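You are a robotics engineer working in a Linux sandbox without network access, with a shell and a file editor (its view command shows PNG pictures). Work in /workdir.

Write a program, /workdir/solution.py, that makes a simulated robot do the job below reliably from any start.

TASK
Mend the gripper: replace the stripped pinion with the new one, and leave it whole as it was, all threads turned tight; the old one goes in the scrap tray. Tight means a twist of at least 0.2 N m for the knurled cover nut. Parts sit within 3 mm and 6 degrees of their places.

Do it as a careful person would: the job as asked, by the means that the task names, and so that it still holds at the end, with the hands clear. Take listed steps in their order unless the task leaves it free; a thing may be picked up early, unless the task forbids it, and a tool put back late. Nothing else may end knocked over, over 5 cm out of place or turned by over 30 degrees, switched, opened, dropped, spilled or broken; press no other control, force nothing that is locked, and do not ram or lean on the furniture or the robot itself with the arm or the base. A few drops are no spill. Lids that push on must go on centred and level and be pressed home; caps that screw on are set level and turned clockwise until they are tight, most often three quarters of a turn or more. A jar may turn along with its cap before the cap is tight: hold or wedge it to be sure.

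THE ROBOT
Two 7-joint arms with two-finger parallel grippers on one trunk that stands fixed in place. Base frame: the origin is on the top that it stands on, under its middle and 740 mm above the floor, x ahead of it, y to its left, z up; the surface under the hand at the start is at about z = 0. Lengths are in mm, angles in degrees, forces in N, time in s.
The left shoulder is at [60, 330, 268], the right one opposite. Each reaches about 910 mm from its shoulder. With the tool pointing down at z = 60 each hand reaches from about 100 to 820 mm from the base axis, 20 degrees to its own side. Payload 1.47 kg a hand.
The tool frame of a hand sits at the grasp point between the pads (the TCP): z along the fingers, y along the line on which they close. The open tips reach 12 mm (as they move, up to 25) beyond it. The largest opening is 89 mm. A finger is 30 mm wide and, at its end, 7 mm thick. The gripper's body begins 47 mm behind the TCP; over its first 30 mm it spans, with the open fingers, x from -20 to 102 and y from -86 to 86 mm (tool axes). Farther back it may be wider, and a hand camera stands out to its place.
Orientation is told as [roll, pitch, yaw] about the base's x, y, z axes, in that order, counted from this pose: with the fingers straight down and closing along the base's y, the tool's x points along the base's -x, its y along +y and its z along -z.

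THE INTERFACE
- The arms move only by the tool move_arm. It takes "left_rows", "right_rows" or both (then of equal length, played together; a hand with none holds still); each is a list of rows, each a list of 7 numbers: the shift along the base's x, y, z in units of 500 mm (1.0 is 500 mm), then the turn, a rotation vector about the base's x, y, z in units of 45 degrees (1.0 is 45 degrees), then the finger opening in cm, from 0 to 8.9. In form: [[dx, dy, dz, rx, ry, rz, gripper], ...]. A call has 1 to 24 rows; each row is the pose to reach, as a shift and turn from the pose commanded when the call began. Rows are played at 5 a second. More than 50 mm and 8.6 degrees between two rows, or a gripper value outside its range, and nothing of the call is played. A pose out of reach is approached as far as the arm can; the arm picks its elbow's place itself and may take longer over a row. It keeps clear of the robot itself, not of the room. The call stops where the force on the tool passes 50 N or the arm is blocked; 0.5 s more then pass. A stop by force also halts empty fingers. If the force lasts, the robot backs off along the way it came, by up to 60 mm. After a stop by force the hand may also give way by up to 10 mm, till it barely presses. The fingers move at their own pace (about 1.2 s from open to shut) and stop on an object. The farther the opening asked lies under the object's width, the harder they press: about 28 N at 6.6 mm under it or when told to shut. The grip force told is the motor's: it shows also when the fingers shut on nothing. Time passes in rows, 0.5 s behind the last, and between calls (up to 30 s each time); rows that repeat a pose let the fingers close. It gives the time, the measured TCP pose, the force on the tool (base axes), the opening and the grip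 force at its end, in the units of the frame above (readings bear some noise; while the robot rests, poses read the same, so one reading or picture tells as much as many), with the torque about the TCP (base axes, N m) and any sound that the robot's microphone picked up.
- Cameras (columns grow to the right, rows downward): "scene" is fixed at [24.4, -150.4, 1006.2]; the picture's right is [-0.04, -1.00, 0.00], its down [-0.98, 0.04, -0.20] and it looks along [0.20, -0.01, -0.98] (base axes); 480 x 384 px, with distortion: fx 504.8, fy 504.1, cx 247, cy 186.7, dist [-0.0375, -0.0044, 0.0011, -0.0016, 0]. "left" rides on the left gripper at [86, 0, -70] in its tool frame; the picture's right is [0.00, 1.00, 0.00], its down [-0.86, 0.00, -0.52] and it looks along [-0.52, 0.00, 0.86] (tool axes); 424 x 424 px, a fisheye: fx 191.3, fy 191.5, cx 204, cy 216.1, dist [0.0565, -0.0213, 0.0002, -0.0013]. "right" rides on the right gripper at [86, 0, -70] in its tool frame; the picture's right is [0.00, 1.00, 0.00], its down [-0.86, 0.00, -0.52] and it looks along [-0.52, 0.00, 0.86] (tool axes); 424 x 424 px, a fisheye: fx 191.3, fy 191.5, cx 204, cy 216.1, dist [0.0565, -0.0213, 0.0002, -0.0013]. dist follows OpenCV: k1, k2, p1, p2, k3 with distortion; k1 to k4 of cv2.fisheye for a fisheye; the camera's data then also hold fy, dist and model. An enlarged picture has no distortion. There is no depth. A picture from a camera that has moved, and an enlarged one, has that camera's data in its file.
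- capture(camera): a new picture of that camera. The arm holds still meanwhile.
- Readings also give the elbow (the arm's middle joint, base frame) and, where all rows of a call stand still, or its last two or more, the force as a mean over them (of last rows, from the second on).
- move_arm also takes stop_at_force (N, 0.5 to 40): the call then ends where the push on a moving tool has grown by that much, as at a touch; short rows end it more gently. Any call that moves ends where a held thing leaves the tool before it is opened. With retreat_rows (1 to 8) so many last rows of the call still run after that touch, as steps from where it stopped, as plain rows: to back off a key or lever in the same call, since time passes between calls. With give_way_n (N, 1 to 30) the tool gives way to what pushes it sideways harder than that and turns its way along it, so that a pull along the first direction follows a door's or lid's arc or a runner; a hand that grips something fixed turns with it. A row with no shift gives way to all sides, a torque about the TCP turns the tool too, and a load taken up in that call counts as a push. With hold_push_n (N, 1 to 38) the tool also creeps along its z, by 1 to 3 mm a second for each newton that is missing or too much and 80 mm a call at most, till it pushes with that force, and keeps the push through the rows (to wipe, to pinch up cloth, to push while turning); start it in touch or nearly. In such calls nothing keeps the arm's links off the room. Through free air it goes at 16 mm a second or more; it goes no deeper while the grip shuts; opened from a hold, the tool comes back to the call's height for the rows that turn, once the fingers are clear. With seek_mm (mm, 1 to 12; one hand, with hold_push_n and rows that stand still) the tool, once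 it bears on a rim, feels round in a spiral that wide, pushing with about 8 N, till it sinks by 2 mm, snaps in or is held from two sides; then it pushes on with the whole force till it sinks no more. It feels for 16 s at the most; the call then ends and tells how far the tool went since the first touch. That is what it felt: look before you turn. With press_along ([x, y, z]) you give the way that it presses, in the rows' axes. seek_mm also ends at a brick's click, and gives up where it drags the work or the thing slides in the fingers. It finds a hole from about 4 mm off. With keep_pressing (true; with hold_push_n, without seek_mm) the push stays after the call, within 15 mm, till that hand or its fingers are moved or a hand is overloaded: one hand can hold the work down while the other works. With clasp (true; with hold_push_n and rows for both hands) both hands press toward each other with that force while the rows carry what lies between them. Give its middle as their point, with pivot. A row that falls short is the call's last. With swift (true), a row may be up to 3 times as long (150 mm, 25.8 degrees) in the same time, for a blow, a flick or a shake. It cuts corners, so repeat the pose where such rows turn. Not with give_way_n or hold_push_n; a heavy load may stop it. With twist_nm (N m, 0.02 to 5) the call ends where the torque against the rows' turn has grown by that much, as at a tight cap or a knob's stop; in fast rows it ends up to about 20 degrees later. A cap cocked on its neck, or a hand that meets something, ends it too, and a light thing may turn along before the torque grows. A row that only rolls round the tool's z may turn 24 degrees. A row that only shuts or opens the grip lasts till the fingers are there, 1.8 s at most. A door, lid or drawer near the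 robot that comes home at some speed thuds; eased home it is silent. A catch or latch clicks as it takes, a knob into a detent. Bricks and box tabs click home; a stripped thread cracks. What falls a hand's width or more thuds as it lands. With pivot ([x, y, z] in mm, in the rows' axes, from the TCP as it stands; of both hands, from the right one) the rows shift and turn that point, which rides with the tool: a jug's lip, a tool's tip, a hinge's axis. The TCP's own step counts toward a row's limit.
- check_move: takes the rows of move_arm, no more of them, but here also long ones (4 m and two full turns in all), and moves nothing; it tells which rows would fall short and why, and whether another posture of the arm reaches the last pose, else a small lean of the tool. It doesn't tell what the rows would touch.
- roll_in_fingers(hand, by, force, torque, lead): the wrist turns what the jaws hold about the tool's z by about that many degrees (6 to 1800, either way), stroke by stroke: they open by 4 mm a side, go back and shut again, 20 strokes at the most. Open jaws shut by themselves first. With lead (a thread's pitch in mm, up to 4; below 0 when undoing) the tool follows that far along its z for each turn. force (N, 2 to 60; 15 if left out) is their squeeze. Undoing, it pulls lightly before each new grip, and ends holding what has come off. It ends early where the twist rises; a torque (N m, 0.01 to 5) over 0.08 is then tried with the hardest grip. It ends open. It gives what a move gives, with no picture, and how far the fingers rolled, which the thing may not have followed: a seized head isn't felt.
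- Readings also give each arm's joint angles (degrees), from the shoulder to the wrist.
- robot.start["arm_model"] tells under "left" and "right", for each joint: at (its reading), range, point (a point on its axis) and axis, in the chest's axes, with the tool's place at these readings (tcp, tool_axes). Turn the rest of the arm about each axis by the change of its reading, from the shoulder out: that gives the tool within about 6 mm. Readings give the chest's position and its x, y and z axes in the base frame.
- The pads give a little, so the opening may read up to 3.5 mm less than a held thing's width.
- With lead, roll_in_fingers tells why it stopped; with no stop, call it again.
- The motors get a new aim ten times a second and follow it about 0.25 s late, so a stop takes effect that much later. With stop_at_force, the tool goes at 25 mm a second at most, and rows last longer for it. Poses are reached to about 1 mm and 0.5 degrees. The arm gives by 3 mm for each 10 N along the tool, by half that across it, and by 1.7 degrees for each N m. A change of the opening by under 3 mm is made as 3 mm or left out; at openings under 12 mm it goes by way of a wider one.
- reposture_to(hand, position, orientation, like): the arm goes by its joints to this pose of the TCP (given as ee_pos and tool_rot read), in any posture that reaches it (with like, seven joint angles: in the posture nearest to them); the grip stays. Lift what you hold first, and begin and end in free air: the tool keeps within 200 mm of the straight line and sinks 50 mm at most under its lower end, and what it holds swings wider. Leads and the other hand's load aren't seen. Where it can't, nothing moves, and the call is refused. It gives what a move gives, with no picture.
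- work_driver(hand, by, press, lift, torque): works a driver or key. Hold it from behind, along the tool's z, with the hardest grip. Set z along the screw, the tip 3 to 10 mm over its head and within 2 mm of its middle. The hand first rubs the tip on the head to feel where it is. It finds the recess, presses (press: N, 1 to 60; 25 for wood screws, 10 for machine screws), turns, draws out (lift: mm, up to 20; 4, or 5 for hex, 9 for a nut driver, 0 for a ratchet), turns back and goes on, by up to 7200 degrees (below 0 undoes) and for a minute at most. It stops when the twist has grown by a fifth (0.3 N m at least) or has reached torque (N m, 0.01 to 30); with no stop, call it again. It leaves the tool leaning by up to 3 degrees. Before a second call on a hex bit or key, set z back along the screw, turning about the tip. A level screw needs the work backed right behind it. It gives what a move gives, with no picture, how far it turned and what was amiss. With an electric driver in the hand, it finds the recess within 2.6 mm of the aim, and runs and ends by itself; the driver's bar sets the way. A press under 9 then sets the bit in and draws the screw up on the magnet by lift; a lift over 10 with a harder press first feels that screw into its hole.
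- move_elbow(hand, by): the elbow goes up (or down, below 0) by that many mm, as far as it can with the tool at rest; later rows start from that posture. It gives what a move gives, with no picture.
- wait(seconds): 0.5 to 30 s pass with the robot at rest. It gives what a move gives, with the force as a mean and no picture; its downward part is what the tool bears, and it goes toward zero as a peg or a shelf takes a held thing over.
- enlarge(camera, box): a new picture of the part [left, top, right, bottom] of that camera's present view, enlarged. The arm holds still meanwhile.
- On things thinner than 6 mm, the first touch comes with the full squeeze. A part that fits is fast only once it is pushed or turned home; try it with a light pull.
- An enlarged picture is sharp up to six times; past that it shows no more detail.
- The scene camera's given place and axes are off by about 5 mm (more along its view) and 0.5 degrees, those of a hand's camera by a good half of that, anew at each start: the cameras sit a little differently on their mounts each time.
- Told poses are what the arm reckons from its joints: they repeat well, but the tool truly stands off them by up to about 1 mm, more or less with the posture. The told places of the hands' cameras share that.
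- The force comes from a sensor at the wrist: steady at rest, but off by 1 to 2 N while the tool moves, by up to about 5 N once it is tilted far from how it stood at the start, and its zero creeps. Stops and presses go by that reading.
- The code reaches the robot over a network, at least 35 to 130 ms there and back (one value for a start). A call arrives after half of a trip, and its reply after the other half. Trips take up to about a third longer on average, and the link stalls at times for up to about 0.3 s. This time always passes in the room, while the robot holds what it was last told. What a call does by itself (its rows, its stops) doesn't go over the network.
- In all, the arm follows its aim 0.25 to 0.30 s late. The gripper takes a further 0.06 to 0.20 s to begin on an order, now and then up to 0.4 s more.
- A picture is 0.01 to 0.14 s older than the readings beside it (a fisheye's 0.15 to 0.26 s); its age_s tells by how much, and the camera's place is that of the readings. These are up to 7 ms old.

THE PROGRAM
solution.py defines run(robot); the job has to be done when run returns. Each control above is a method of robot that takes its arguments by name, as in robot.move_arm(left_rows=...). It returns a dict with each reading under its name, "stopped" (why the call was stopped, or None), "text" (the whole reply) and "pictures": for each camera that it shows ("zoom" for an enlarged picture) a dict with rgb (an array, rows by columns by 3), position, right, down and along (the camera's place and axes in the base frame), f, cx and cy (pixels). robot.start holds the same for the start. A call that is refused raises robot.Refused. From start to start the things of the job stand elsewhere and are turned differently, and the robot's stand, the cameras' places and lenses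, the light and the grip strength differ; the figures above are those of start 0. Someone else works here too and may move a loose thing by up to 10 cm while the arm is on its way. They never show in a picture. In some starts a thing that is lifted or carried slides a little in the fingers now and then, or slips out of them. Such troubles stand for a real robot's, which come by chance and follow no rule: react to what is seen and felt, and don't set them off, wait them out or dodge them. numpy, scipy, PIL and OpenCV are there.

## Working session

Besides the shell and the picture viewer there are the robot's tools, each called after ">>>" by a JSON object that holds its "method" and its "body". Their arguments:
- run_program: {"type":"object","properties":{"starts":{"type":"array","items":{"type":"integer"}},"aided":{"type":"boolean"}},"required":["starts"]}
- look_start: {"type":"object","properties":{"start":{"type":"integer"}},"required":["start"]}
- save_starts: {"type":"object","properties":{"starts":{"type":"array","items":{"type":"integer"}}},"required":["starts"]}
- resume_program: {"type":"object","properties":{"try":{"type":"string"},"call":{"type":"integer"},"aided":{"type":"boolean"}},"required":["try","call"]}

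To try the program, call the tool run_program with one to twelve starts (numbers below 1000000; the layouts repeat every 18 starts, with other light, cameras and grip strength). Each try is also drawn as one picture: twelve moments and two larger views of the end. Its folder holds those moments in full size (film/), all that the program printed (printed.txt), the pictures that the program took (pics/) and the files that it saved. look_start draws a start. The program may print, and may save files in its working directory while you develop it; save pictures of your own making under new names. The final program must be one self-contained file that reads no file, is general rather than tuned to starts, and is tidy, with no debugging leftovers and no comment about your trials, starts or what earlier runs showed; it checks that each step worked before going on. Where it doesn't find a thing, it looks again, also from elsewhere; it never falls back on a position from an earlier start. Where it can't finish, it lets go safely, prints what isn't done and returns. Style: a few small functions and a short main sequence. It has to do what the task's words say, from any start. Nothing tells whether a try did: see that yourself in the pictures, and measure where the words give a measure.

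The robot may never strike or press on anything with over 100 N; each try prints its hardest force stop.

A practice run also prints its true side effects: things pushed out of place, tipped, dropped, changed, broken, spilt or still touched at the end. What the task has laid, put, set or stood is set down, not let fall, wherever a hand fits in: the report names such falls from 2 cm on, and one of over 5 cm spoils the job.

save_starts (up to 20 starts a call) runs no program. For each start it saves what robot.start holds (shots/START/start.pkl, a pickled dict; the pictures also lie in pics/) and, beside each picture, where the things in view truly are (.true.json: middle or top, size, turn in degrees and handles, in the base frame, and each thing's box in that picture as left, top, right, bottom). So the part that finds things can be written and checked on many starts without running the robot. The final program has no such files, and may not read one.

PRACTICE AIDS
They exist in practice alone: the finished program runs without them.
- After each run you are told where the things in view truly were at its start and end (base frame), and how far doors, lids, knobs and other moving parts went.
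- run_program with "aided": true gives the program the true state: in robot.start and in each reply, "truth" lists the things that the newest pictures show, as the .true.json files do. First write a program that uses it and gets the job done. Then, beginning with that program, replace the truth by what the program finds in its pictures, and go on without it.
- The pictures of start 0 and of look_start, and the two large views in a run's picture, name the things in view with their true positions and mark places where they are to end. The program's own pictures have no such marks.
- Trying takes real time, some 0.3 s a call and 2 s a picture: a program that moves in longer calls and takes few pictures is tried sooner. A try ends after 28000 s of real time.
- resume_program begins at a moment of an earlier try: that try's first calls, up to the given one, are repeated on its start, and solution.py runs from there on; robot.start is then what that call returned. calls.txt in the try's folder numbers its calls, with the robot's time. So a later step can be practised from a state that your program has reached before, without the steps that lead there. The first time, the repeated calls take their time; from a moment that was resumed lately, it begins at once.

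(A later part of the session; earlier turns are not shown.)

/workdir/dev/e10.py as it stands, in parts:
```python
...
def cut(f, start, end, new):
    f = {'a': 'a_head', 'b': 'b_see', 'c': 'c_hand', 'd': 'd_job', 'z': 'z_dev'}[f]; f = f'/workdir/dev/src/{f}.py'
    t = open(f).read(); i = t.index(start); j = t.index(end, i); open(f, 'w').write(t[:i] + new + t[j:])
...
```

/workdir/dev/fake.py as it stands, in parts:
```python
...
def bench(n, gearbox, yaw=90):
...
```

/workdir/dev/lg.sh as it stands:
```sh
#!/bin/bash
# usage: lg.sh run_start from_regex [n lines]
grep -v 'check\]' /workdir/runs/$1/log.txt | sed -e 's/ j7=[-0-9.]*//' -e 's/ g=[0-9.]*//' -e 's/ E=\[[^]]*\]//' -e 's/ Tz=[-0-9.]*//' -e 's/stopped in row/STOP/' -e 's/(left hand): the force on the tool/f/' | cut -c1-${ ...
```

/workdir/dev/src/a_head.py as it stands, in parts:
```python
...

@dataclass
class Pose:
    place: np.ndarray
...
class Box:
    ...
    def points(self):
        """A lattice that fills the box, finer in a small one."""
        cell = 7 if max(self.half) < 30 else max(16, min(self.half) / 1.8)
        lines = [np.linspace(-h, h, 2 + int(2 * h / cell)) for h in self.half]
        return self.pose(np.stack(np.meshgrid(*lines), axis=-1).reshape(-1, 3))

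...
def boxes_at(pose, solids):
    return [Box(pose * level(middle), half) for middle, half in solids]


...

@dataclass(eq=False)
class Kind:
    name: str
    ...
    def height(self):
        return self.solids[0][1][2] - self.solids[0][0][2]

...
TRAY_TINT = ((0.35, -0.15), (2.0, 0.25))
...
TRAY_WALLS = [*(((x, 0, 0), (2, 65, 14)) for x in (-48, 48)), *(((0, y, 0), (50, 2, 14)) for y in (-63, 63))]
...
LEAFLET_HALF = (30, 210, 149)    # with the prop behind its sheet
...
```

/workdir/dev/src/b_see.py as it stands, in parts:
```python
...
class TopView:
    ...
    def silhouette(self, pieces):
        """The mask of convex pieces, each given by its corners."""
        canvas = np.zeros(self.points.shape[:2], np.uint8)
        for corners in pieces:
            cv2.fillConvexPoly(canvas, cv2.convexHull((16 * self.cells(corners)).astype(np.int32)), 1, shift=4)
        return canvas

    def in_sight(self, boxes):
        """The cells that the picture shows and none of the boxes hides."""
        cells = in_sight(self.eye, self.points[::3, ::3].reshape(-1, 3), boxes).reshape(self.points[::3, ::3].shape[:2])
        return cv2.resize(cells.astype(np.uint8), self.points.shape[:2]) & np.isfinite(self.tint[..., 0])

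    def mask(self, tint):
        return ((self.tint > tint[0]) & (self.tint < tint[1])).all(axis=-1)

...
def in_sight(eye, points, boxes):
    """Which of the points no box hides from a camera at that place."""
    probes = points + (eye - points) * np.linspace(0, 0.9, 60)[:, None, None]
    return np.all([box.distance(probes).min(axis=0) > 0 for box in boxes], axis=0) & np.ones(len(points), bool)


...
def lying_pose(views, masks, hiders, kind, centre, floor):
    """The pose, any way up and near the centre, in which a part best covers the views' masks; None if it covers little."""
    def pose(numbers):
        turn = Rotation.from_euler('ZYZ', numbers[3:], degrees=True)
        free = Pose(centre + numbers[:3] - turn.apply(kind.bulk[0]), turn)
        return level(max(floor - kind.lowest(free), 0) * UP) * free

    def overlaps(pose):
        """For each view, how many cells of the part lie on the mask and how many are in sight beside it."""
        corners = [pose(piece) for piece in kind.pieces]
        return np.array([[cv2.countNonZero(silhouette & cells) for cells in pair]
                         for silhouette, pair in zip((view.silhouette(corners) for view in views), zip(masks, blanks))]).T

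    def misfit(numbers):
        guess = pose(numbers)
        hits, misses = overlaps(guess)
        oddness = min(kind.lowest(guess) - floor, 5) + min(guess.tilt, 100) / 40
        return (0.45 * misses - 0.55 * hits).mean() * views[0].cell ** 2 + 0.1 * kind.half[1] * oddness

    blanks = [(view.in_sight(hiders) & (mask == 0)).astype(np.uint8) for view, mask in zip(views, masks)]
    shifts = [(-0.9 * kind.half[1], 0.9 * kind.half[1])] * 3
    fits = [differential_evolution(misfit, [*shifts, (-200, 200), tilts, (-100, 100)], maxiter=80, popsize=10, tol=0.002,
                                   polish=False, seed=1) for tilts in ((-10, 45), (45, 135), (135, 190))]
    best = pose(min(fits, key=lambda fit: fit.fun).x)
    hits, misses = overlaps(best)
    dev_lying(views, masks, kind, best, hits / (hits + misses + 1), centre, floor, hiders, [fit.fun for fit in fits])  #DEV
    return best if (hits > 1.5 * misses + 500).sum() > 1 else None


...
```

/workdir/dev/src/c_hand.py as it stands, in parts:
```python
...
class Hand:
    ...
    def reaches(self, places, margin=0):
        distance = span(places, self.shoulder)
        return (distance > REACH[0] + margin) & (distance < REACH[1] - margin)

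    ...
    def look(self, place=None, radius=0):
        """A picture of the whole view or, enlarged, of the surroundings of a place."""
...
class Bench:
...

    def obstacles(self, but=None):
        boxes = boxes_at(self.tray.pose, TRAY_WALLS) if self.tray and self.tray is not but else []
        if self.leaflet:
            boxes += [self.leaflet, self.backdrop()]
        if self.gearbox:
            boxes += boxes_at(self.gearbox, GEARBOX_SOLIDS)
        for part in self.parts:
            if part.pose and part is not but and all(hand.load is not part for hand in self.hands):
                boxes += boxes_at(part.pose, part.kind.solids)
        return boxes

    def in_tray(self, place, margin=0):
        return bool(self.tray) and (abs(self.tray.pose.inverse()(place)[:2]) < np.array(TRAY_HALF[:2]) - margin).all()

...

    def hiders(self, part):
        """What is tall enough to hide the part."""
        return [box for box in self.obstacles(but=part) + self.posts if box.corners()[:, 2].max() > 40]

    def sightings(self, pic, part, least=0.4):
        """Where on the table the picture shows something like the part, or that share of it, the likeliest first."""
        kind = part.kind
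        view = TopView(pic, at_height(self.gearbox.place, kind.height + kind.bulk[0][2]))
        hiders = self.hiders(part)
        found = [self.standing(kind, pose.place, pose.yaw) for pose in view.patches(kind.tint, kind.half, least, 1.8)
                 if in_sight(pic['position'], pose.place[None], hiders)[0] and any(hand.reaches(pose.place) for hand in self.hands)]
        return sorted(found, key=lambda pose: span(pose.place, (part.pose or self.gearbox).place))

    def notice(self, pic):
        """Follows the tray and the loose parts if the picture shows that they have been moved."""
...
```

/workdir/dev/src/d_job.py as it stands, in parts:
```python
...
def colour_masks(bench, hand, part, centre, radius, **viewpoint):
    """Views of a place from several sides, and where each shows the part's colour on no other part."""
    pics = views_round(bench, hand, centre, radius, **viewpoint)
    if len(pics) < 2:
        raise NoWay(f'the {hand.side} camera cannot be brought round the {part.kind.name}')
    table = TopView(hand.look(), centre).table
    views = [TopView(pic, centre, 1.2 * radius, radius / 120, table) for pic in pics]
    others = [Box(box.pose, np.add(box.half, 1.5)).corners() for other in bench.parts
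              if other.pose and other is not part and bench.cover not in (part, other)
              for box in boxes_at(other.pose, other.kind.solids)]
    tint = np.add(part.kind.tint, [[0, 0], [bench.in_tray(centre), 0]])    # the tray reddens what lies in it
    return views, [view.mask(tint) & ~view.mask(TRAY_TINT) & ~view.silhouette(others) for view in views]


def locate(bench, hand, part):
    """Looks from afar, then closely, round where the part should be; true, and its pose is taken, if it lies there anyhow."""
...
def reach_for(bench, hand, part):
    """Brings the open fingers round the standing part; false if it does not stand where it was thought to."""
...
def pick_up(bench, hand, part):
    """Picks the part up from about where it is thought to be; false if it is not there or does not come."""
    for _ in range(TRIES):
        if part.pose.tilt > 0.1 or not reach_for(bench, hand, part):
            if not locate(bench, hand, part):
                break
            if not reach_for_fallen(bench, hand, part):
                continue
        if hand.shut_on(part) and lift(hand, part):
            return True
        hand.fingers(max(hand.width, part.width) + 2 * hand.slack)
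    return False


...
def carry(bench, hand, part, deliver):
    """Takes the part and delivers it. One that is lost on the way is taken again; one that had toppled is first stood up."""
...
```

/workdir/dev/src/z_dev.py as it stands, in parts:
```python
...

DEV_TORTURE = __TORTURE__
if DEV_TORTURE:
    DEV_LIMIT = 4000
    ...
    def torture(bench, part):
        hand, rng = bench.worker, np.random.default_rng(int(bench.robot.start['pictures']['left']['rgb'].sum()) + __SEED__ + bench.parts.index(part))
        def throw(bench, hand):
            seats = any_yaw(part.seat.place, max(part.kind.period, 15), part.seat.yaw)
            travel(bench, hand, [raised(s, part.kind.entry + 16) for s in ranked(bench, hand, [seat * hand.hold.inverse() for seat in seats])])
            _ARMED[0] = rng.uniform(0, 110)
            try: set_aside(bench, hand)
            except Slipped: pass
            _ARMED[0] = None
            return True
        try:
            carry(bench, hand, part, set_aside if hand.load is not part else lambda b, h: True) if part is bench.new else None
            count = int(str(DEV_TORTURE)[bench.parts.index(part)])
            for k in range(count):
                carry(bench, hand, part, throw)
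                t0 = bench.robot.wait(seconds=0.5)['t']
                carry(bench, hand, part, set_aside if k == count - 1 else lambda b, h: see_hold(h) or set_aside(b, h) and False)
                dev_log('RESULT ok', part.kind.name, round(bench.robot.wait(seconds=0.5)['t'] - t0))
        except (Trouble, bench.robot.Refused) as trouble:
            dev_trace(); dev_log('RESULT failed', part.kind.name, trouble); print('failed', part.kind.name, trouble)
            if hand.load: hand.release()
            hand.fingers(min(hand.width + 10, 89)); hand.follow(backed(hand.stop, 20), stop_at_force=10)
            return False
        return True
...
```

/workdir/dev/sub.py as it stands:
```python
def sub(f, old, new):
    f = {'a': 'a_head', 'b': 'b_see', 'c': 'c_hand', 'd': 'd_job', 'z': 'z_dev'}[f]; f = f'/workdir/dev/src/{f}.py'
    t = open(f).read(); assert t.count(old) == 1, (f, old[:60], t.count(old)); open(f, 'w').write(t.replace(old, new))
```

```bash
cd /workdir; L=runs/036_start58/log.txt; awk '/check\]/{n++; if(n<=3) print substr($0,1,210); next} {if(n>3) print "   ... " n; if (n>0) {print substr(prev,1,150); print substr($0,1,150)}; n=0; prev=$0} /STEP/{print}' $L | head -90
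```

```text
==== STEP survey
==== STEP take_off_nuts
  [59 check] left hand would fall short: row 5, 6, 7, 8, 9, 10, 11 (row 5: the arm would meet the other arm; short by 0.0 mm and 5.0 degrees; another posture of the arm reaches the last pose)
  [60 check] left hand would fall short: row 5, 6, 7, 8, 9, 10 (row 5: the arm would meet the other arm; short by 0.0 mm and 8.0 degrees; another posture of the arm reaches the last pose)
  [61 check] left hand would fall short: row 6, 7, 8, 9, 10 (row 6: the arm would meet the other arm; short by 0.0 mm and 22.0 degrees; another posture of the arm reaches the last pose)
   ... 10
  [58 l n8 o36 {'stop_at_force': 6}] t=67.5 [157.8, -230.5, 115.1] r=[0.1, 0.1, -174.1] w=35.9 g=0.1 F=[-0.1, 0.4, 0.1] Tz=0.0 J=[80, 26, 0, 102, 0, 5
  [70 l n4 o36 ] t=69.6 [158.2, -230.8, 115.2] r=[-0.1, 0.1, 94.7] w=35.9 g=0.1 F=[0.1, 0.0, 0.1] Tz=0.01 J=[68, 26, 14, 102, -8, 53, 0] j7=-0.1 E=[11
  [76 check] left hand would fall short: row 8, 9, 10, 11, 12, 13, 14 (row 8: the arm would meet the other arm; short by 0.0 mm and 4.0 degrees; another posture of the arm reaches the last pose)
  [77 check] left hand would fall short: row 8, 9, 10, 11, 12, 13 (row 8: the arm would meet the other arm; short by 0.0 mm and 8.0 degrees; another posture of the arm reaches the last pose)
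  [78 check] left hand would fall short: row 9, 10, 11, 12, 13 (row 9: the arm would meet the other arm; short by 0.0 mm and 21.0 degrees; another posture of the arm reaches the last pose)
   ... 10
  [75 l n1 o36 ] t=75.0 [158.0, -230.0, 115.2] r=[0.0, -0.1, -105.0] w=35.9 g=0.0 F=[0.0, -0.1, 0.1] Tz=0.0 J=[91, 26, -13, 102, 7, 52, 150] j7=150.3 
  [87 l n7 o36 ] t=77.8 [158.1, -230.1, 115.4] r=[0.1, 0.0, 94.7] w=35.9 g=0.0 F=[-0.1, 0.2, -0.1] Tz=0.01 J=[68, 26, 14, 102, -8, 53, 0] j7=-0.3 E=[1
  [93 check] left hand would fall short: row 8, 9, 10, 11, 12, 13, 14 (row 8: the arm would meet the other arm; short by 0.0 mm and 4.0 degrees; another posture of the arm reaches the last pose)
  [94 check] left hand would fall short: row 8, 9, 10, 11, 12, 13 (row 8: the arm would meet the other arm; short by 0.0 mm and 9.0 degrees; another posture of the arm reaches the last pose)
  [95 check] left hand would fall short: row 9, 10, 11, 12, 13 (row 9: the arm would meet the other arm; short by 0.0 mm and 22.0 degrees; another posture of the arm reaches the last pose)
   ... 10
  [92 l n1 o36 ] t=82.8 [157.9, -230.1, 115.6] r=[0.0, -0.1, -105.0] w=35.5 g=0.0 F=[0.2, 0.3, 0.2] Tz=0.01 J=[91, 26, -13, 102, 7, 53, 150] j7=150.3 
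  [104 l n7 o36 ] t=85.5 [157.4, -230.9, 116.4] r=[-0.1, -0.1, 94.4] w=35.5 g=0.1 F=[-0.5, 0.2, -0.3] Tz=0.0 J=[68, 26, 13, 102, -8, 53, 0] j7=-0.4 E=
  [110 check] left hand would fall short: row 8, 9, 10, 11, 12, 13, 14 (row 8: the arm would meet the other arm; short by 0.0 mm and 4.0 degrees; another posture of the arm reaches the last pose)
  [111 check] left hand would fall short: row 8, 9, 10, 11, 12, 13 (row 8: the arm would meet the other arm; short by 0.0 mm and 8.0 degrees; another posture of the arm reaches the last pose)
  [112 check] left hand would fall short: row 9, 10, 11, 12, 13 (row 9: the arm would meet the other arm; short by 0.0 mm and 21.0 degrees; another posture of the arm reaches the last pose)
   ... 10
  [109 l n1 o36 ] t=91.0 [158.8, -229.8, 115.7] r=[0.0, -0.1, -104.9] w=35.9 g=0.1 F=[0.0, 0.4, -0.1] Tz=0.0 J=[91, 26, -13, 102, 7, 53, 150] j7=150.5
  [121 l n7 o36 ] t=93.7 [157.5, -229.3, 115.2] r=[-0.1, -0.1, 94.8] w=35.9 g=0.1 F=[-0.3, 0.2, -0.1] Tz=0.01 J=[68, 26, 14, 102, -8, 53, 0] j7=-0.1 E
  [127 check] left hand would fall short: row 8, 9, 10, 11, 12, 13, 14 (row 8: the arm would meet the other arm; short by 0.0 mm and 3.0 degrees; another posture of the arm reaches the last pose)
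  [128 check] left hand would fall short: row 8, 9, 10, 11, 12, 13 (row 8: the arm would meet the other arm; short by 0.0 mm and 8.0 degrees; another posture of the arm reaches the last pose)
  [129 check] left hand would fall short: row 9, 10, 11, 12, 13 (row 9: the arm would meet the other arm; short by 0.0 mm and 21.0 degrees; another posture of the arm reaches the last pose)
   ... 9
  [126 l n1 o36 ] t=99.6 [158.0, -229.3, 117.7] r=[0.2, 0.5, -104.7] w=35.5 g=0.0 F=[-0.1, 0.2, -0.1] Tz=0.0 J=[91, 26, -13, 102, 7, 54, 151] j7=151.1
  [137 l n8 o36 ] t=102.4 [158.2, -231.0, 117.5] r=[-0.1, 0.1, 79.7] w=35.5 g=0.1 F=[0.1, 0.4, 0.0] Tz=0.01 J=[66, 26, 16, 102, -9, 53, -14] j7=-14.2 
  [143 check] left hand would fall short: row 8, 9, 10, 11, 12, 13, 14 (row 8: the arm would meet the other arm; short by 0.0 mm and 3.0 degrees; another posture of the arm reaches the last pose)
  [144 check] left hand would fall short: row 8, 9, 10, 11, 12, 13 (row 8: the arm would meet the other arm; short by 0.0 mm and 8.0 degrees; another posture of the arm reaches the last pose)
  [145 check] left hand would fall short: row 9, 10, 11, 12, 13 (row 9: the arm would meet the other arm; short by 0.0 mm and 21.0 degrees; another posture of the arm reaches the last pose)
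   ... 9
  [142 l n1 o36 ] t=108.7 [157.8, -229.6, 117.8] r=[0.2, 0.1, -104.6] w=35.5 g=0.1 F=[0.0, 0.1, -0.1] Tz=0.01 J=[91, 26, -13, 102, 7, 53, 151] j7=151.
  [153 l n8 o36 ] t=111.5 [157.9, -230.0, 117.0] r=[0.2, 0.2, 79.8] w=35.5 g=0.1 F=[-0.5, 0.0, -0.2] Tz=0.01 J=[66, 26, 17, 102, -9, 53, -14] j7=-14.3
  [159 check] left hand would fall short: row 8, 9, 10, 11, 12, 13, 14 (row 8: the arm would meet the other arm; short by 0.0 mm and 4.0 degrees; another posture of the arm reaches the last pose)
  [160 check] left hand would fall short: row 8, 9, 10, 11, 12, 13 (row 8: the arm would meet the other arm; short by 0.0 mm and 8.0 degrees; another posture of the arm reaches the last pose)
  [161 check] left hand would fall short: row 9, 10, 11, 12, 13 (row 9: the arm would meet the other arm; short by 0.0 mm and 21.0 degrees; another posture of the arm reaches the last pose)
   ... 10
  [158 l n1 o36 ] t=117.7 [158.0, -229.3, 119.1] r=[0.0, -0.3, -104.7] w=35.5 g=0.0 F=[-0.1, 0.3, -0.3] Tz=0.01 J=[91, 26, -12, 102, 7, 53, 151] j7=15
  [170 l n7 o36 ] t=120.4 [158.8, -230.3, 117.7] r=[0.3, -0.2, 94.7] w=35.5 g=0.1 F=[0.0, 0.2, -0.2] Tz=0.01 J=[68, 26, 14, 101, -7, 53, -1] j7=-0.6 E
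  [176 check] left hand would fall short: row 8, 9, 10, 11, 12, 13, 14 (row 8: the arm would meet the other arm; short by 0.0 mm and 4.0 degrees; another posture of the arm reaches the last pose)
  [177 check] left hand would fall short: row 8, 9, 10, 11, 12, 13 (row 8: the arm would meet the other arm; short by 0.0 mm and 9.0 degrees; another posture of the arm reaches the last pose)
  [178 check] left hand would fall short: row 9, 10, 11, 12, 13 (row 9: the arm would meet the other arm; short by 0.0 mm and 22.0 degrees; another posture of the arm reaches the last pose)
   ... 10
  [175 l n1 o36 ] t=125.9 [157.4, -230.1, 118.3] r=[-0.1, 0.2, -105.3] w=35.9 g=0.2 F=[0.2, 0.3, -0.3] Tz=0.01 J=[91, 26, -12, 102, 7, 54, 150] j7=150
  [187 l n7 o36 ] t=128.6 [157.6, -229.9, 118.6] r=[0.0, 0.1, 94.9] w=35.9 g=0.1 F=[-0.1, 0.5, -0.2] Tz=0.01 J=[68, 26, 14, 102, -8, 53, 0] j7=0.1 E=[
  [193 check] left hand would fall short: row 8, 9, 10, 11, 12, 13, 14 (row 8: the arm would meet the other arm; short by 0.0 mm and 4.0 degrees; another posture of the arm reaches the last pose)
  [194 check] left hand would fall short: row 8, 9, 10, 11, 12, 13 (row 8: the arm would meet the other arm; short by 0.0 mm and 9.0 degrees; another posture of the arm reaches the last pose)
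  [195 check] left hand would fall short: row 9, 10, 11, 12, 13 (row 9: the arm would meet the other arm; short by 0.0 mm and 22.0 degrees; another posture of the arm reaches the last pose)
   ... 10
  [192 l n1 o36 ] t=134.0 [157.9, -230.4, 119.0] r=[-0.3, 0.0, -105.3] w=35.5 g=0.2 F=[-0.2, 0.3, 0.1] Tz=0.01 J=[91, 26, -12, 102, 7, 54, 150] j7=150
  [204 l n7 o36 ] t=136.8 [157.3, -231.3, 118.9] r=[-0.2, -0.2, 94.5] w=35.5 g=0.0 F=[0.1, 0.2, -0.6] Tz=0.01 J=[66, 26, 16, 101, -9, 54, 1] j7=0.6 E=
  [210 check] left hand would fall short: row 8, 9, 10, 11, 12, 13, 14 (row 8: the arm would meet the other arm; short by 0.0 mm and 3.0 degrees; another posture of the arm reaches the last pose)
  [211 check] left hand would fall short: row 8, 9, 10, 11, 12, 13 (row 8: the arm would meet the other arm; short by 0.0 mm and 8.0 degrees; another posture of the arm reaches the last pose)
  [212 check] left hand would fall short: row 9, 10, 11, 12, 13 (row 9: the arm would meet the other arm; short by 0.0 mm and 21.0 degrees; another posture of the arm reaches the last pose)
   ... 9
  [209 l n1 o36 ] t=142.0 [158.9, -229.6, 119.3] r=[-0.3, 0.1, -104.9] w=35.9 g=0.1 F=[-0.3, 0.0, 0.1] Tz=0.01 J=[90, 26, -12, 102, 7, 54, 151] j7=150
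  [220 l n8 o36 ] t=144.9 [158.5, -229.6, 119.0] r=[-0.3, 0.1, 79.7] w=35.9 g=0.1 F=[0.0, 0.0, -0.6] Tz=0.01 J=[66, 26, 16, 102, -9, 53, -14] j7=-14.2
  [226 check] left hand would fall short: row 8, 9, 10, 11, 12, 13, 14 (row 8: the arm would meet the other arm; short by 0.0 mm and 3.0 degrees; another posture of the arm reaches the last pose)
  [227 check] left hand would fall short: row 8, 9, 10, 11, 12, 13 (row 8: the arm would meet the other arm; short by 0.0 mm and 8.0 degrees; another posture of the arm reaches the last pose)
  [228 check] left hand would fall short: row 9, 10, 11, 12, 13 (row 9: the arm would meet the other arm; short by 0.0 mm and 21.0 degrees; another posture of the arm reaches the last pose)
   ... 9
  [225 l n1 o36 ] t=150.7 [158.0, -229.5, 120.8] r=[0.5, 0.3, -104.5] w=35.9 g=0.1 F=[-0.5, 0.0, 0.2] Tz=0.01 J=[91, 26, -12, 102, 6, 53, 152] j7=151.
  [236 l n8 o36 ] t=153.6 [157.5, -230.7, 120.3] r=[0.4, 0.2, 79.8] w=35.9 g=0.0 F=[-0.2, 0.0, -0.3] Tz=0.01 J=[66, 26, 17, 102, -8, 54, -15] j7=-14.6
  [242 check] left hand would fall short: row 8, 9, 10, 11, 12, 13, 14 (row 8: the arm would meet the other arm; short by 0.0 mm and 4.0 degrees; another posture of the arm reaches the last pose)
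  [243 check] left hand would fall short: row 8, 9, 10, 11, 12, 13 (row 8: the arm would meet the other arm; short by 0.0 mm and 8.0 degrees; another posture of the arm reaches the last pose)
  [244 check] left hand would fall short: row 9, 10, 11, 12, 13 (row 9: the arm would meet the other arm; short by 0.0 mm and 21.0 degrees; another posture of the arm reaches the last pose)
   ... 10
  [241 l n1 o36 ] t=158.9 [158.0, -229.7, 119.0] r=[-0.1, -0.3, -104.7] w=35.9 g=0.1 F=[-0.2, -0.1, 0.0] Tz=0.01 J=[90, 26, -12, 102, 7, 53, 151] j7=1
  [253 l n7 o36 ] t=161.6 [157.7, -229.9, 119.1] r=[-0.1, -0.3, 95.0] w=35.5 g=0.1 F=[-0.3, 0.1, 0.1] Tz=0.01 J=[68, 26, 14, 101, -8, 54, 0] j7=0.4 E=
  [259 check] left hand would fall short: row 8, 9, 10, 11, 12, 13, 14 (row 8: the arm would meet the other arm; short by 0.0 mm and 4.0 degrees; another posture of the arm reaches the last pose)
  [260 check] left hand would fall short: row 8, 9, 10, 11, 12, 13 (row 8: the arm would meet the other arm; short by 0.0 mm and 8.0 degrees; another posture of the arm reaches the last pose)
  [261 check] left hand would fall short: row 9, 10, 11, 12, 13 (row 9: the arm would meet the other arm; short by 0.0 mm and 21.0 degrees; another posture of the arm reaches the last pose)
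   ... 10
  [258 l n1 o36 ] t=167.2 [158.0, -230.0, 120.9] r=[-0.3, 0.2, -104.9] w=35.5 g=0.1 F=[0.0, 0.3, -0.2] Tz=0.02 J=[91, 26, -12, 101, 7, 54, 151] j7=150
  [270 l n7 o36 ] t=170.0 [158.3, -230.0, 120.4] r=[-0.2, 0.1, 94.6] w=35.5 g=0.1 F=[-0.1, 0.2, 0.0] Tz=0.02 J=[68, 26, 14, 102, -8, 53, 0] j7=-0.2 E=
  [279 check] left hand would fall short: row 8, 9, 10, 11, 12, 13, 14 (row 8: the arm would meet the other arm; short by 0.0 mm and 3.0 degrees; another posture of the arm reaches the last pose)
  [280 check] left hand would fall short: row 8, 9, 10, 11, 12, 13 (row 8: the arm would meet the other arm; short by 0.0 mm and 8.0 degrees; another posture of the arm reaches the last pose)
  [281 check] left hand would fall short: row 9, 10, 11, 12, 13 (row 9: the arm would meet the other arm; short by 0.0 mm and 21.0 degrees; another posture of the arm reaches the last pose)
   ... 9
  [278 l n1 o36 ] t=179.8 [158.1, -229.6, 122.0] r=[0.1, 0.0, -104.7] w=35.9 g=0.1 F=[-0.2, -0.1, 0.0] Tz=0.02 J=[91, 26, -12, 102, 7, 53, 151] j7=151
  [289 l n8 o36 ] t=182.8 [157.8, -231.2, 121.8] r=[-0.1, -0.2, 80.2] w=35.9 g=0.0 F=[0.2, -0.1, -0.1] Tz=0.01 J=[66, 26, 16, 101, -9, 54, -14] j7=-13
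==== STEP take_off_cover
==== STEP scrap_old_pinion
==== STEP fit_new_pinion
==== STEP fit_cover
```

```bash
cd /workdir; dev/lg.sh 036_start50 'STEP take_off_nuts' 2000 170 | grep -v "Tz" | grep -E 'FIT|STEP|NOTICED|DENSEST|LYING|HOLD|TOUCH|stop_at_force.: [36]' | cut -c1-190 | head -90
```

```text
==== STEP take_off_nuts
FIT fit005 nut guess [ 208.14 -230.02  101.  ] 90.0 -> [ 208.13 -230.33  101.  ] 89.81 score 0.69 TRUE [208.0, -230.0] top 101.0 yaw -90.0 tilt 0
FIT fit006 nut guess [ 208.13 -230.33  101.  ] 89.81 -> [ 205.89 -230.62  101.  ] 89.81 score 0.24 TRUE [208.0, -230.0] top 101.0 yaw -90.0 tilt 0
FIT fit007 nut guess [ 208.13 -230.33  101.  ] 89.81 -> [ 207.89 -230.23  101.  ] 87.92 score 0.58 TRUE [208.0, -230.0] top 101.0 yaw -90.0 tilt 0
FIT fit008 nut guess [ 207.89 -230.23  101.  ] 87.92 -> [ 207.85 -230.26  101.  ] 87.92 score 0.27 TRUE [208.0, -230.0] top 101.0 yaw -90.0 tilt 0
  [57 l n8 o36 {'stop_at_force': 6}] t=66.1 [207.9, -230.1, 114.2] r=[-0.2, 0.1, 179.6] w=35.9 F=[-0.5, 0.0, 0.1] J=[68, 28, 8, 99, -5, 54, 78]
  [118 l n21 o0 {'stop_at_force': 3}] t=153.7 [175.2, -50.8, 29.9] r=[0.1, 0.0, 165.0] w=26.0 F=[-0.2, -0.1, 0.0] J=[70, 9, 3, 144, -1, 26, 59] STOP 13 f changed by as mu
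FIT fit009 nut guess [175.19 -50.83  15.  ] -95.0 -> [174.83 -50.52  15.  ] -90.11 score 0.61 TRUE [175.0, -51.0] top 15.0 yaw -177.0 tilt 0
FIT fit010 nut guess [174.83 -50.52  15.  ] -90.11 -> [174.72 -50.57  15.  ] -90.11 score 0.32 TRUE [175.0, -51.0] top 15.0 yaw -177.0 tilt 0
FIT fit011 nut guess [ 302.14 -230.02  101.  ] 90.0 -> [ 302.01 -230.37  101.  ] 89.98 score 0.7 TRUE [302.0, -230.0] top 101.0 yaw -90.0 tilt 0
FIT fit012 nut guess [ 302.01 -230.37  101.  ] 89.98 -> [ 299.4  -230.49  101.  ] 89.98 score 0.24 TRUE [302.0, -230.0] top 101.0 yaw -90.0 tilt 0
FIT fit013 nut guess [ 302.01 -230.37  101.  ] 89.98 -> [ 301.86 -230.15  101.  ] 89.93 score 0.7 TRUE [302.0, -230.0] top 101.0 yaw -90.0 tilt 0
FIT fit014 nut guess [ 301.86 -230.15  101.  ] 89.93 -> [ 301.84 -230.14  101.  ] 89.93 score 0.27 TRUE [302.0, -230.0] top 101.0 yaw -90.0 tilt 0
  [139 l n8 o36 {'stop_at_force': 6}] t=176.8 [301.6, -230.1, 115.2] r=[0.2, 0.0, 179.9] w=35.7 F=[-0.4, -0.2, 0.0] J=[67, 33, 0, 90, 0, 57, 66]
  [200 l n21 o0 {'stop_at_force': 3}] t=266.9 [94.7, -130.3, 29.4] r=[0.2, -0.1, 104.9] w=25.6 F=[-0.4, -0.1, 0.0] J=[77, 19, 9, 130, -5, 31, 14] STOP 13 f changed by as 
FIT fit015 nut guess [  94.73 -130.18   15.  ] -163.7 -> [  95.1  -130.43   15.  ] -167.55 score 0.61 TRUE [95.0, -131.0] top 15.0 yaw 113.0 tilt 0
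FIT fit016 nut guess [  95.1  -130.43   15.  ] -167.55 -> [  95.1  -130.26   15.  ] -167.55 score 0.31 TRUE [95.0, -131.0] top 15.0 yaw 113.0 tilt 0
==== STEP take_off_cover
FIT fit017 cover guess [ 255.14 -230.02  101.  ] 90.0 -> [ 255.3  -229.95  101.  ] 89.92 score 0.66 TRUE [255.0, -230.0] top 101.0 yaw -90.0 tilt 0
FIT fit018 cover guess [ 255.3  -229.95  101.  ] 89.92 -> [ 255.   -229.84  101.  ] 90.05 score 0.59 TRUE [255.0, -230.0] top 101.0 yaw -90.0 tilt 0
  [221 l n8 o36 {'stop_at_force': 6}] t=289.7 [254.8, -229.8, 112.3] r=[-0.3, 0.0, 89.8] w=35.9 F=[-0.6, 0.5, 0.0] J=[66, 30, 6, 95, -4, 54, -17]
NOTICED nut [  95.1  -130.43   15.  ] [175.14 -53.02  15.  ]
  [235 l n21 o0 {'stop_at_force': 3}] t=308.9 [155.2, 89.3, 31.8] r=[0.0, 0.0, 105.1] w=26.0 F=[-0.4, 0.2, -0.1] J=[65, -14, 5, 172, 3, 23, -8] STOP 14 f changed by as mu
FIT fit019 cover guess [155.72  89.73  20.  ] 105.35 -> [155.09  89.57  20.  ] 105.34 score 0.71 TRUE [155.0, 89.0] top 20.0 yaw -75.0 tilt 0
==== STEP scrap_old_pinion
FIT fit020 stripped pinion guess [ 255.14 -230.02   96.  ] 90.0 -> [ 255.16 -229.4    96.  ] 89.87 score 0.55 TRUE [255.0, -230.0] top 96.0 yaw -90.0 tilt 0
FIT fit021 stripped pinion guess [ 255.16 -229.4    96.  ] 89.87 -> [ 255.01 -229.29   96.  ] 89.97 score 0.54 TRUE [255.0, -230.0] top 96.0 yaw -90.0 tilt 0
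  [257 l n8 o26 {'stop_at_force': 6}] t=333.6 [254.9, -229.3, 107.9] r=[-0.2, -0.3, 89.9] w=26.5 F=[-0.3, 0.3, 0.3] J=[66, 31, 6, 95, -4, 54, -17]
  [269 l n21 o0 {'stop_at_force': 3}] t=352.0 [344.2, 33.2, 42.4] r=[0.1, 0.1, 134.8] w=16.0 F=[-0.7, 0.1, 0.8] J=[51, 9, -4, 141, 2, 29, 0] STOP 13 f changed by as much 
FIT fit022 stripped pinion guess [343.88  33.29  30.  ] 134.87 -> [344.52  32.89  30.  ] 134.99 score 0.54 TRUE [345.0, 33.0] top 30.0 yaw -45.0 tilt 0
==== STEP fit_new_pinion
FIT fit023 new pinion guess [ 131.14 -234.02   26.  ] 180.0 -> [ 128.91 -232.43   26.  ] -171.57 score 0.72 TRUE [129.0, -232.0] top 26.0 yaw 9.0 tilt 0
FIT fit024 new pinion guess [ 128.91 -232.43   26.  ] -171.57 -> [ 128.7  -231.59   26.  ] -171.49 score 0.74 TRUE [129.0, -232.0] top 26.0 yaw 9.0 tilt 0
  [294 l n8 o26 {'stop_at_force': 6}] t=403.1 [128.1, -229.7, 40.6] r=[0.2, 19.7, 112.7] w=26.0 F=[-0.5, 0.5, -0.2] J=[89, 26, -6, 124, -14, 11, 30]
  [306 l n22 o0 {'stop_at_force': 3}] t=419.9 [94.5, -148.5, 55.4] r=[0.1, 19.6, 105.1] w=15.5 F=[-0.8, 0.7, 0.1] J=[90, 12, -6, 142, -19, 6, 28] STOP 4 f changed by as m
FIT fit025 new pinion guess [  94.87 -150.4    26.  ] -179.05 -> [  96.29 -153.87   26.  ] -167.37 score 0.2 TRUE [97.0, -158.0] top 43.0 yaw 8.0 tilt 35
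FIT fit026 new pinion guess [  94.87 -150.4    26.  ] -179.05 -> [  96.79 -153.84   26.  ] -168.39 score 0.24 TRUE [97.0, -158.0] top 43.0 yaw 8.0 tilt 35
DENSEST [  99.87 -155.4    15.  ] [0.77 0.76 0.76 0.76]
LYING lie027 new pinion centre [  97.15 -158.33   20.79] tilt 34.81 axis [-0.01 -0.57  0.82] yaw -103.2 low 0.0 shares [0.94 0.84 0.92 0.91] [-553.28 -506.42 -505.32] TRU
  [387 l n8 o26 {'stop_at_force': 6}] t=522.0 [97.4, -161.7, 45.4] r=[0.1, -0.1, 105.2] w=26.0 F=[-0.4, 0.6, 0.7] J=[68, 22, 18, 123, -11, 37, 18] STOP 8 f changed by as 
  [403 l n21 o0 {'stop_at_force': 3}] t=541.4 [101.1, -140.5, 53.4] r=[0.0, 30.0, 45.0] w=16.0 F=[-0.3, 0.4, 0.3] J=[26, 22, 54, 140, 37, 13, -94] STOP 5 f changed by as 
FIT fit028 new pinion guess [  95.45 -150.53   26.  ] -158.51 -> [  90.35 -155.52   26.  ] -155.81 score 0.17 TRUE [90.0, -156.0] top 46.0 yaw -39.0 tilt 36
FIT fit029 new pinion guess [  95.45 -150.53   26.  ] -158.51 -> [  90.28 -161.46   26.  ] -153.39 score 0.2 TRUE [90.0, -156.0] top 46.0 yaw -39.0 tilt 36
DENSEST [  90.45 -150.53   15.  ] [0.78 0.76 0.76 0.75]
LYING lie030 new pinion centre [  89.79 -155.78   21.04] tilt 36.43 axis [-0.12 -0.58  0.8 ] yaw -58.81 low -0.0 shares [0.95 0.92 0.93 0.92] [-603.41 -576.5  -500.13] TR
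  [487 l n8 o26 {'stop_at_force': 6}] t=639.3 [89.0, -158.8, 45.8] r=[0.0, 0.5, -112.6] w=26.0 F=[-0.6, 0.1, 0.4] J=[80, 20, 6, 124, -4, 36, 157] STOP 8 f changed by as m
DENSEST [  83.2  -163.33    5.  ] [0.74 0.73 0.71 0.73]
LYING lie031 new pinion centre [  80.89 -161.85   13.42] tilt 1.36 axis [ 0.02 -0.    1.  ] yaw -157.45 low 0.0 shares [0.89 0.93 0.9  0.9 ] [-648.47 -466.98 -395.9 ] TRU
FIT fit032 new pinion guess [  81.2  -161.87   26.  ] -157.45 -> [  80.83 -161.28   26.  ] -157.25 score 0.75 TRUE [81.0, -162.0] top 26.0 yaw -45.0 tilt 0
FIT fit033 new pinion guess [  80.83 -161.28   26.  ] -157.25 -> [  80.09 -160.98   26.  ] -157.19 score 0.74 TRUE [81.0, -162.0] top 26.0 yaw -45.0 tilt 0
  [576 l n8 o26 {'stop_at_force': 6}] t=744.5 [80.4, -160.8, 37.7] r=[0.2, 0.1, 127.3] w=26.0 F=[-0.6, -0.1, 0.3] J=[80, 22, 8, 124, -5, 34, 38]
FIT fit034 new pinion guess [ 254.8  -229.53  130.4 ] -179.89 -> [ 254.93 -229.29  130.74] -179.89 score 0.6 TRUE [255.0, -230.0] top 131.0 yaw -67.0 tilt 0
HOLD [  0.07   0.   -11.7 ] 75.51 -> [  0.34  -0.31 -11.56] 75.51
TOUCH new pinion off [-0.03 -0.07 16.44  0.11  0.  ]
FIT fit035 new pinion guess [ 255.14 -230.02   96.  ] 179.91 -> [ 254.77 -229.85   97.18] -178.55 score 0.67 TRUE [255.0, -230.0] top 96.0 yaw -66.0 tilt 0
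==== STEP fit_cover
FIT fit036 cover guess [155.09  89.57  20.  ] 105.34 -> [155.25  89.6   20.  ] 105.19 score 0.78 TRUE [155.0, 89.0] top 20.0 yaw -75.0 tilt 0
FIT fit037 cover guess [155.25  89.6   20.  ] 105.19 -> [155.04  89.58  20.  ] 105.25 score 0.7 TRUE [155.0, 89.0] top 20.0 yaw -75.0 tilt 0
  [613 l n8 o36 {'stop_at_force': 6}] t=795.8 [155.6, 89.4, 31.6] r=[0.3, -0.2, 105.3] w=35.9 F=[-0.5, 0.4, 0.1] J=[62, -14, 8, 171, 6, 23, -10]
FIT fit038 cover guess [ 254.98 -229.84  131.6 ] 89.95 -> [ 254.9  -230.4   133.11] 89.9 score 0.73 TRUE [255.0, -230.0] top 132.0 yaw -90.0 tilt 0
HOLD [  0.4   0.  -11.7] -0.05 -> [  0.04  -0.12 -10.69] -0.1
TOUCH cover off [ 0.08 -0.63  0.51  0.    0.  ]
FIT fit039 cover guess [ 255.14 -230.02  101.  ] 90.0 -> [ 254.97 -230.58  101.54] 89.85 score 0.53 TRUE [255.0, -231.0] top 101.0 yaw -90.0 tilt 0
==== STEP fit_nuts
FIT fit040 nut guess [174.83 -50.52  15.  ] -90.11 -> [175.3  -50.49  15.  ] -90.58 score 0.6 TRUE [175.0, -51.0] top 15.0 yaw -177.0 tilt 0
FIT fit041 nut guess [175.3  -50.49  15.  ] -90.58 -> [175.24 -50.35  15.  ] -90.58 score 0.33 TRUE [175.0, -51.0] top 15.0 yaw -177.0 tilt 0
FIT fit042 nut guess [175.3  -50.49  15.  ] -90.58 -> [175.41 -50.36  15.  ] -96.04 score 0.62 TRUE [175.0, -51.0] top 15.0 yaw -177.0 tilt 0
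FIT fit043 nut guess [175.41 -50.36  15.  ] -96.04 -> [175.38 -50.24  15.  ] -96.04 score 0.29 TRUE [175.0, -51.0] top 15.0 yaw -177.0 tilt 0
  [647 l n8 o36 {'stop_at_force': 6}] t=839.1 [175.9, -50.5, 29.5] r=[-0.3, 0.1, 82.0] w=36.3 F=[-0.3, 0.1, 0.1] J=[59, 10, 14, 144, -6, 26, -21]
FIT fit044 nut guess [ 207.7  -229.87  126.1 ] 179.66 -> [ 210.14 -229.65  125.1 ] 179.66 score 0.51 TRUE [208.0, -230.0] top 127.0 yaw 99.0 tilt 1
HOLD [  0.52  -0.   -14.5 ] -178.04 -> [  2.97   0.41 -15.61] -178.14
TOUCH nut off [ 1.54  0.34 -1.41 -0.34  0.  ]
FIT fit045 nut guess [ 208.14 -230.02  101.  ] 0.0 -> [ 207.9  -229.86  101.25] 0.51 score 0.65 TRUE [208.0, -230.0] top 101.0 yaw 76.0 tilt 0
FIT fit046 nut guess [175.14 -53.02  15.  ] 180.0 -> [176.75 -59.61  15.  ] 179.5 score 0.02 TRUE [96.0, -127.0] top 29.0 yaw 123.0 tilt 48
DENSEST [  95.14 -128.02   10.  ] [0.72 0.72 0.75 0.65]
```

```bash
cd /workdir/dev; cat > e12.py <<'E'
from sub import sub
from e10 import cut
sub('c', '''    def obstacles(self, but=None):
        boxes = boxes_at(self.tray.pose, TRAY_WALLS) if self.tray and self.tray is not but else []
''', '''    def obstacles(self, *but):
        boxes = boxes_at(self.tray.pose, TRAY_WALLS) if self.tray and self.tray not in but else []
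''')
sub('c', '''part.pose and part is not but and all''', '''part.pose and part not in but and all''')
sub('a', '''@dataclass
class Box:''', '''@dataclass(eq=False)
class Box:''')
cut('c', '    def hiders(self, part):', '    def sightings', '''    def hiders(self, part):
        return self.obstacles(part, self.tray) + self.posts

''')
sub('d', '''    tint = np.add(part.kind.tint, [[0, 0], [bench.in_tray(centre), 0]])    # the tray reddens what lies in it
    return views, [view.mask(tint) & ~view.mask(TRAY_TINT) & ~view.silhouette(others) for view in views]
''', '''    paper = [Box(bench.leaflet.pose, np.add(LEAFLET_HALF, 5))] if bench.leaflet else []
    tint = np.add(part.kind.tint, [[0, 0], [bench.in_tray(centre), 0]])    # the tray reddens what lies in it
    return views, [view.mask(tint) & ~view.mask(TRAY_TINT) & ~view.silhouette(others) & view.in_sight(paper, down_to=0)
                   for view in views]
''')
cut('b', '    def in_sight(self, boxes):', '    def mask(', '''    def in_sight(self, boxes, down_to):
        """The cells that the picture shows, with none of the boxes on the line of sight down to that height."""
        sight = self.points[::3, ::3] - self.eye
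        ends = self.eye + sight * (down_to - self.eye[2]) / sight[..., 2:]
        cells = in_sight(self.eye, ends.reshape(-1, 3), boxes).reshape(sight.shape[:2])
        return cv2.resize(cells.astype(np.uint8), self.points.shape[:2]) & np.isfinite(self.tint[..., 0])

''')
sub('b', '''view.in_sight(hiders) &''', '''view.in_sight(hiders, centre[2]) &''')
sub('d', '''        if part.pose.tilt > 0.1 or not reach_for(bench, hand, part):
            if not locate(bench, hand, part):
''', '''        if part.pose.tilt > 0.1 or not reach_for(bench, hand, part):
            believed = part.pose
            bench.notice(hand.look())
            if part.pose is not believed and hand.reaches(part.pose.place):
                continue
            if not hand.reaches(part.pose.place) or not locate(bench, hand, part):
''')
sub('z', '''DEV_TORTURE = __TORTURE__
if DEV_TORTURE:''', '''DEV_TORTURE = '__TORTURE__'
if int(DEV_TORTURE):''')
sub('z', '''                carry(bench, hand, part, set_aside if k == count - 1''', '''                carry(bench, hand, part, (to_tray if part is bench.old else set_aside) if k == count - 1''')
sub('z', '''            count = int(''', '''            if DEV_TORTURE[bench.parts.index(part)] == '0': carry(bench, hand, part, set_aside)
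            count = int(''')
E
python3 e12.py; sed -n '/^def pick_up/,/^def carry/p' src/d_job.py; sed -n '/^def guesses/,/^# ---/p' src/d_job.py
```

```text
def pick_up(bench, hand, part):
    """Picks the part up from about where it is thought to be; false if it is not there or does not come."""
    for _ in range(TRIES):
        if part.pose.tilt > 0.1 or not reach_for(bench, hand, part):
            believed = part.pose
            bench.notice(hand.look())
            if part.pose is not believed and hand.reaches(part.pose.place):
                continue
            if not hand.reaches(part.pose.place) or not locate(bench, hand, part):
                break
            if not reach_for_fallen(bench, hand, part):
                continue
        if hand.shut_on(part) and lift(hand, part):
            return True
        hand.fingers(max(hand.width, part.width) + 2 * hand.slack)
    return False


def take(bench, hand, part):
    """Finds the part and picks it up. What lies out of the hand's reach, the other arm brings nearer."""
    for guess in islice(guesses(bench, hand, part), 2 * TRIES):
        part.pose = guess
        if hand is bench.worker and not hand.reaches(guess.place):
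            with_helper(bench, part, set_between)
        with suppress(NoWay):
            if pick_up(bench, hand, part):
                return
    raise Trouble(f'the {part.kind.name} could not be picked up')


def carry(bench, hand, part, deliver):
def guesses(bench, hand, part):
    """Where to look for a part: where it was, wherever a wider view shows something like it, and on the gearbox."""
    centre = bench.gearbox.place
    if part.pose:
        centre = part.pose.place
        yield part.pose
    for pic in chain(overviews(bench, hand, centre), overviews(bench, hand, bench.gearbox.place)):
        bench.notice(pic)
        yield from bench.sightings(pic, part)[:2]
    yield part.seat


# ---------------------------------------------------------------- handling
```

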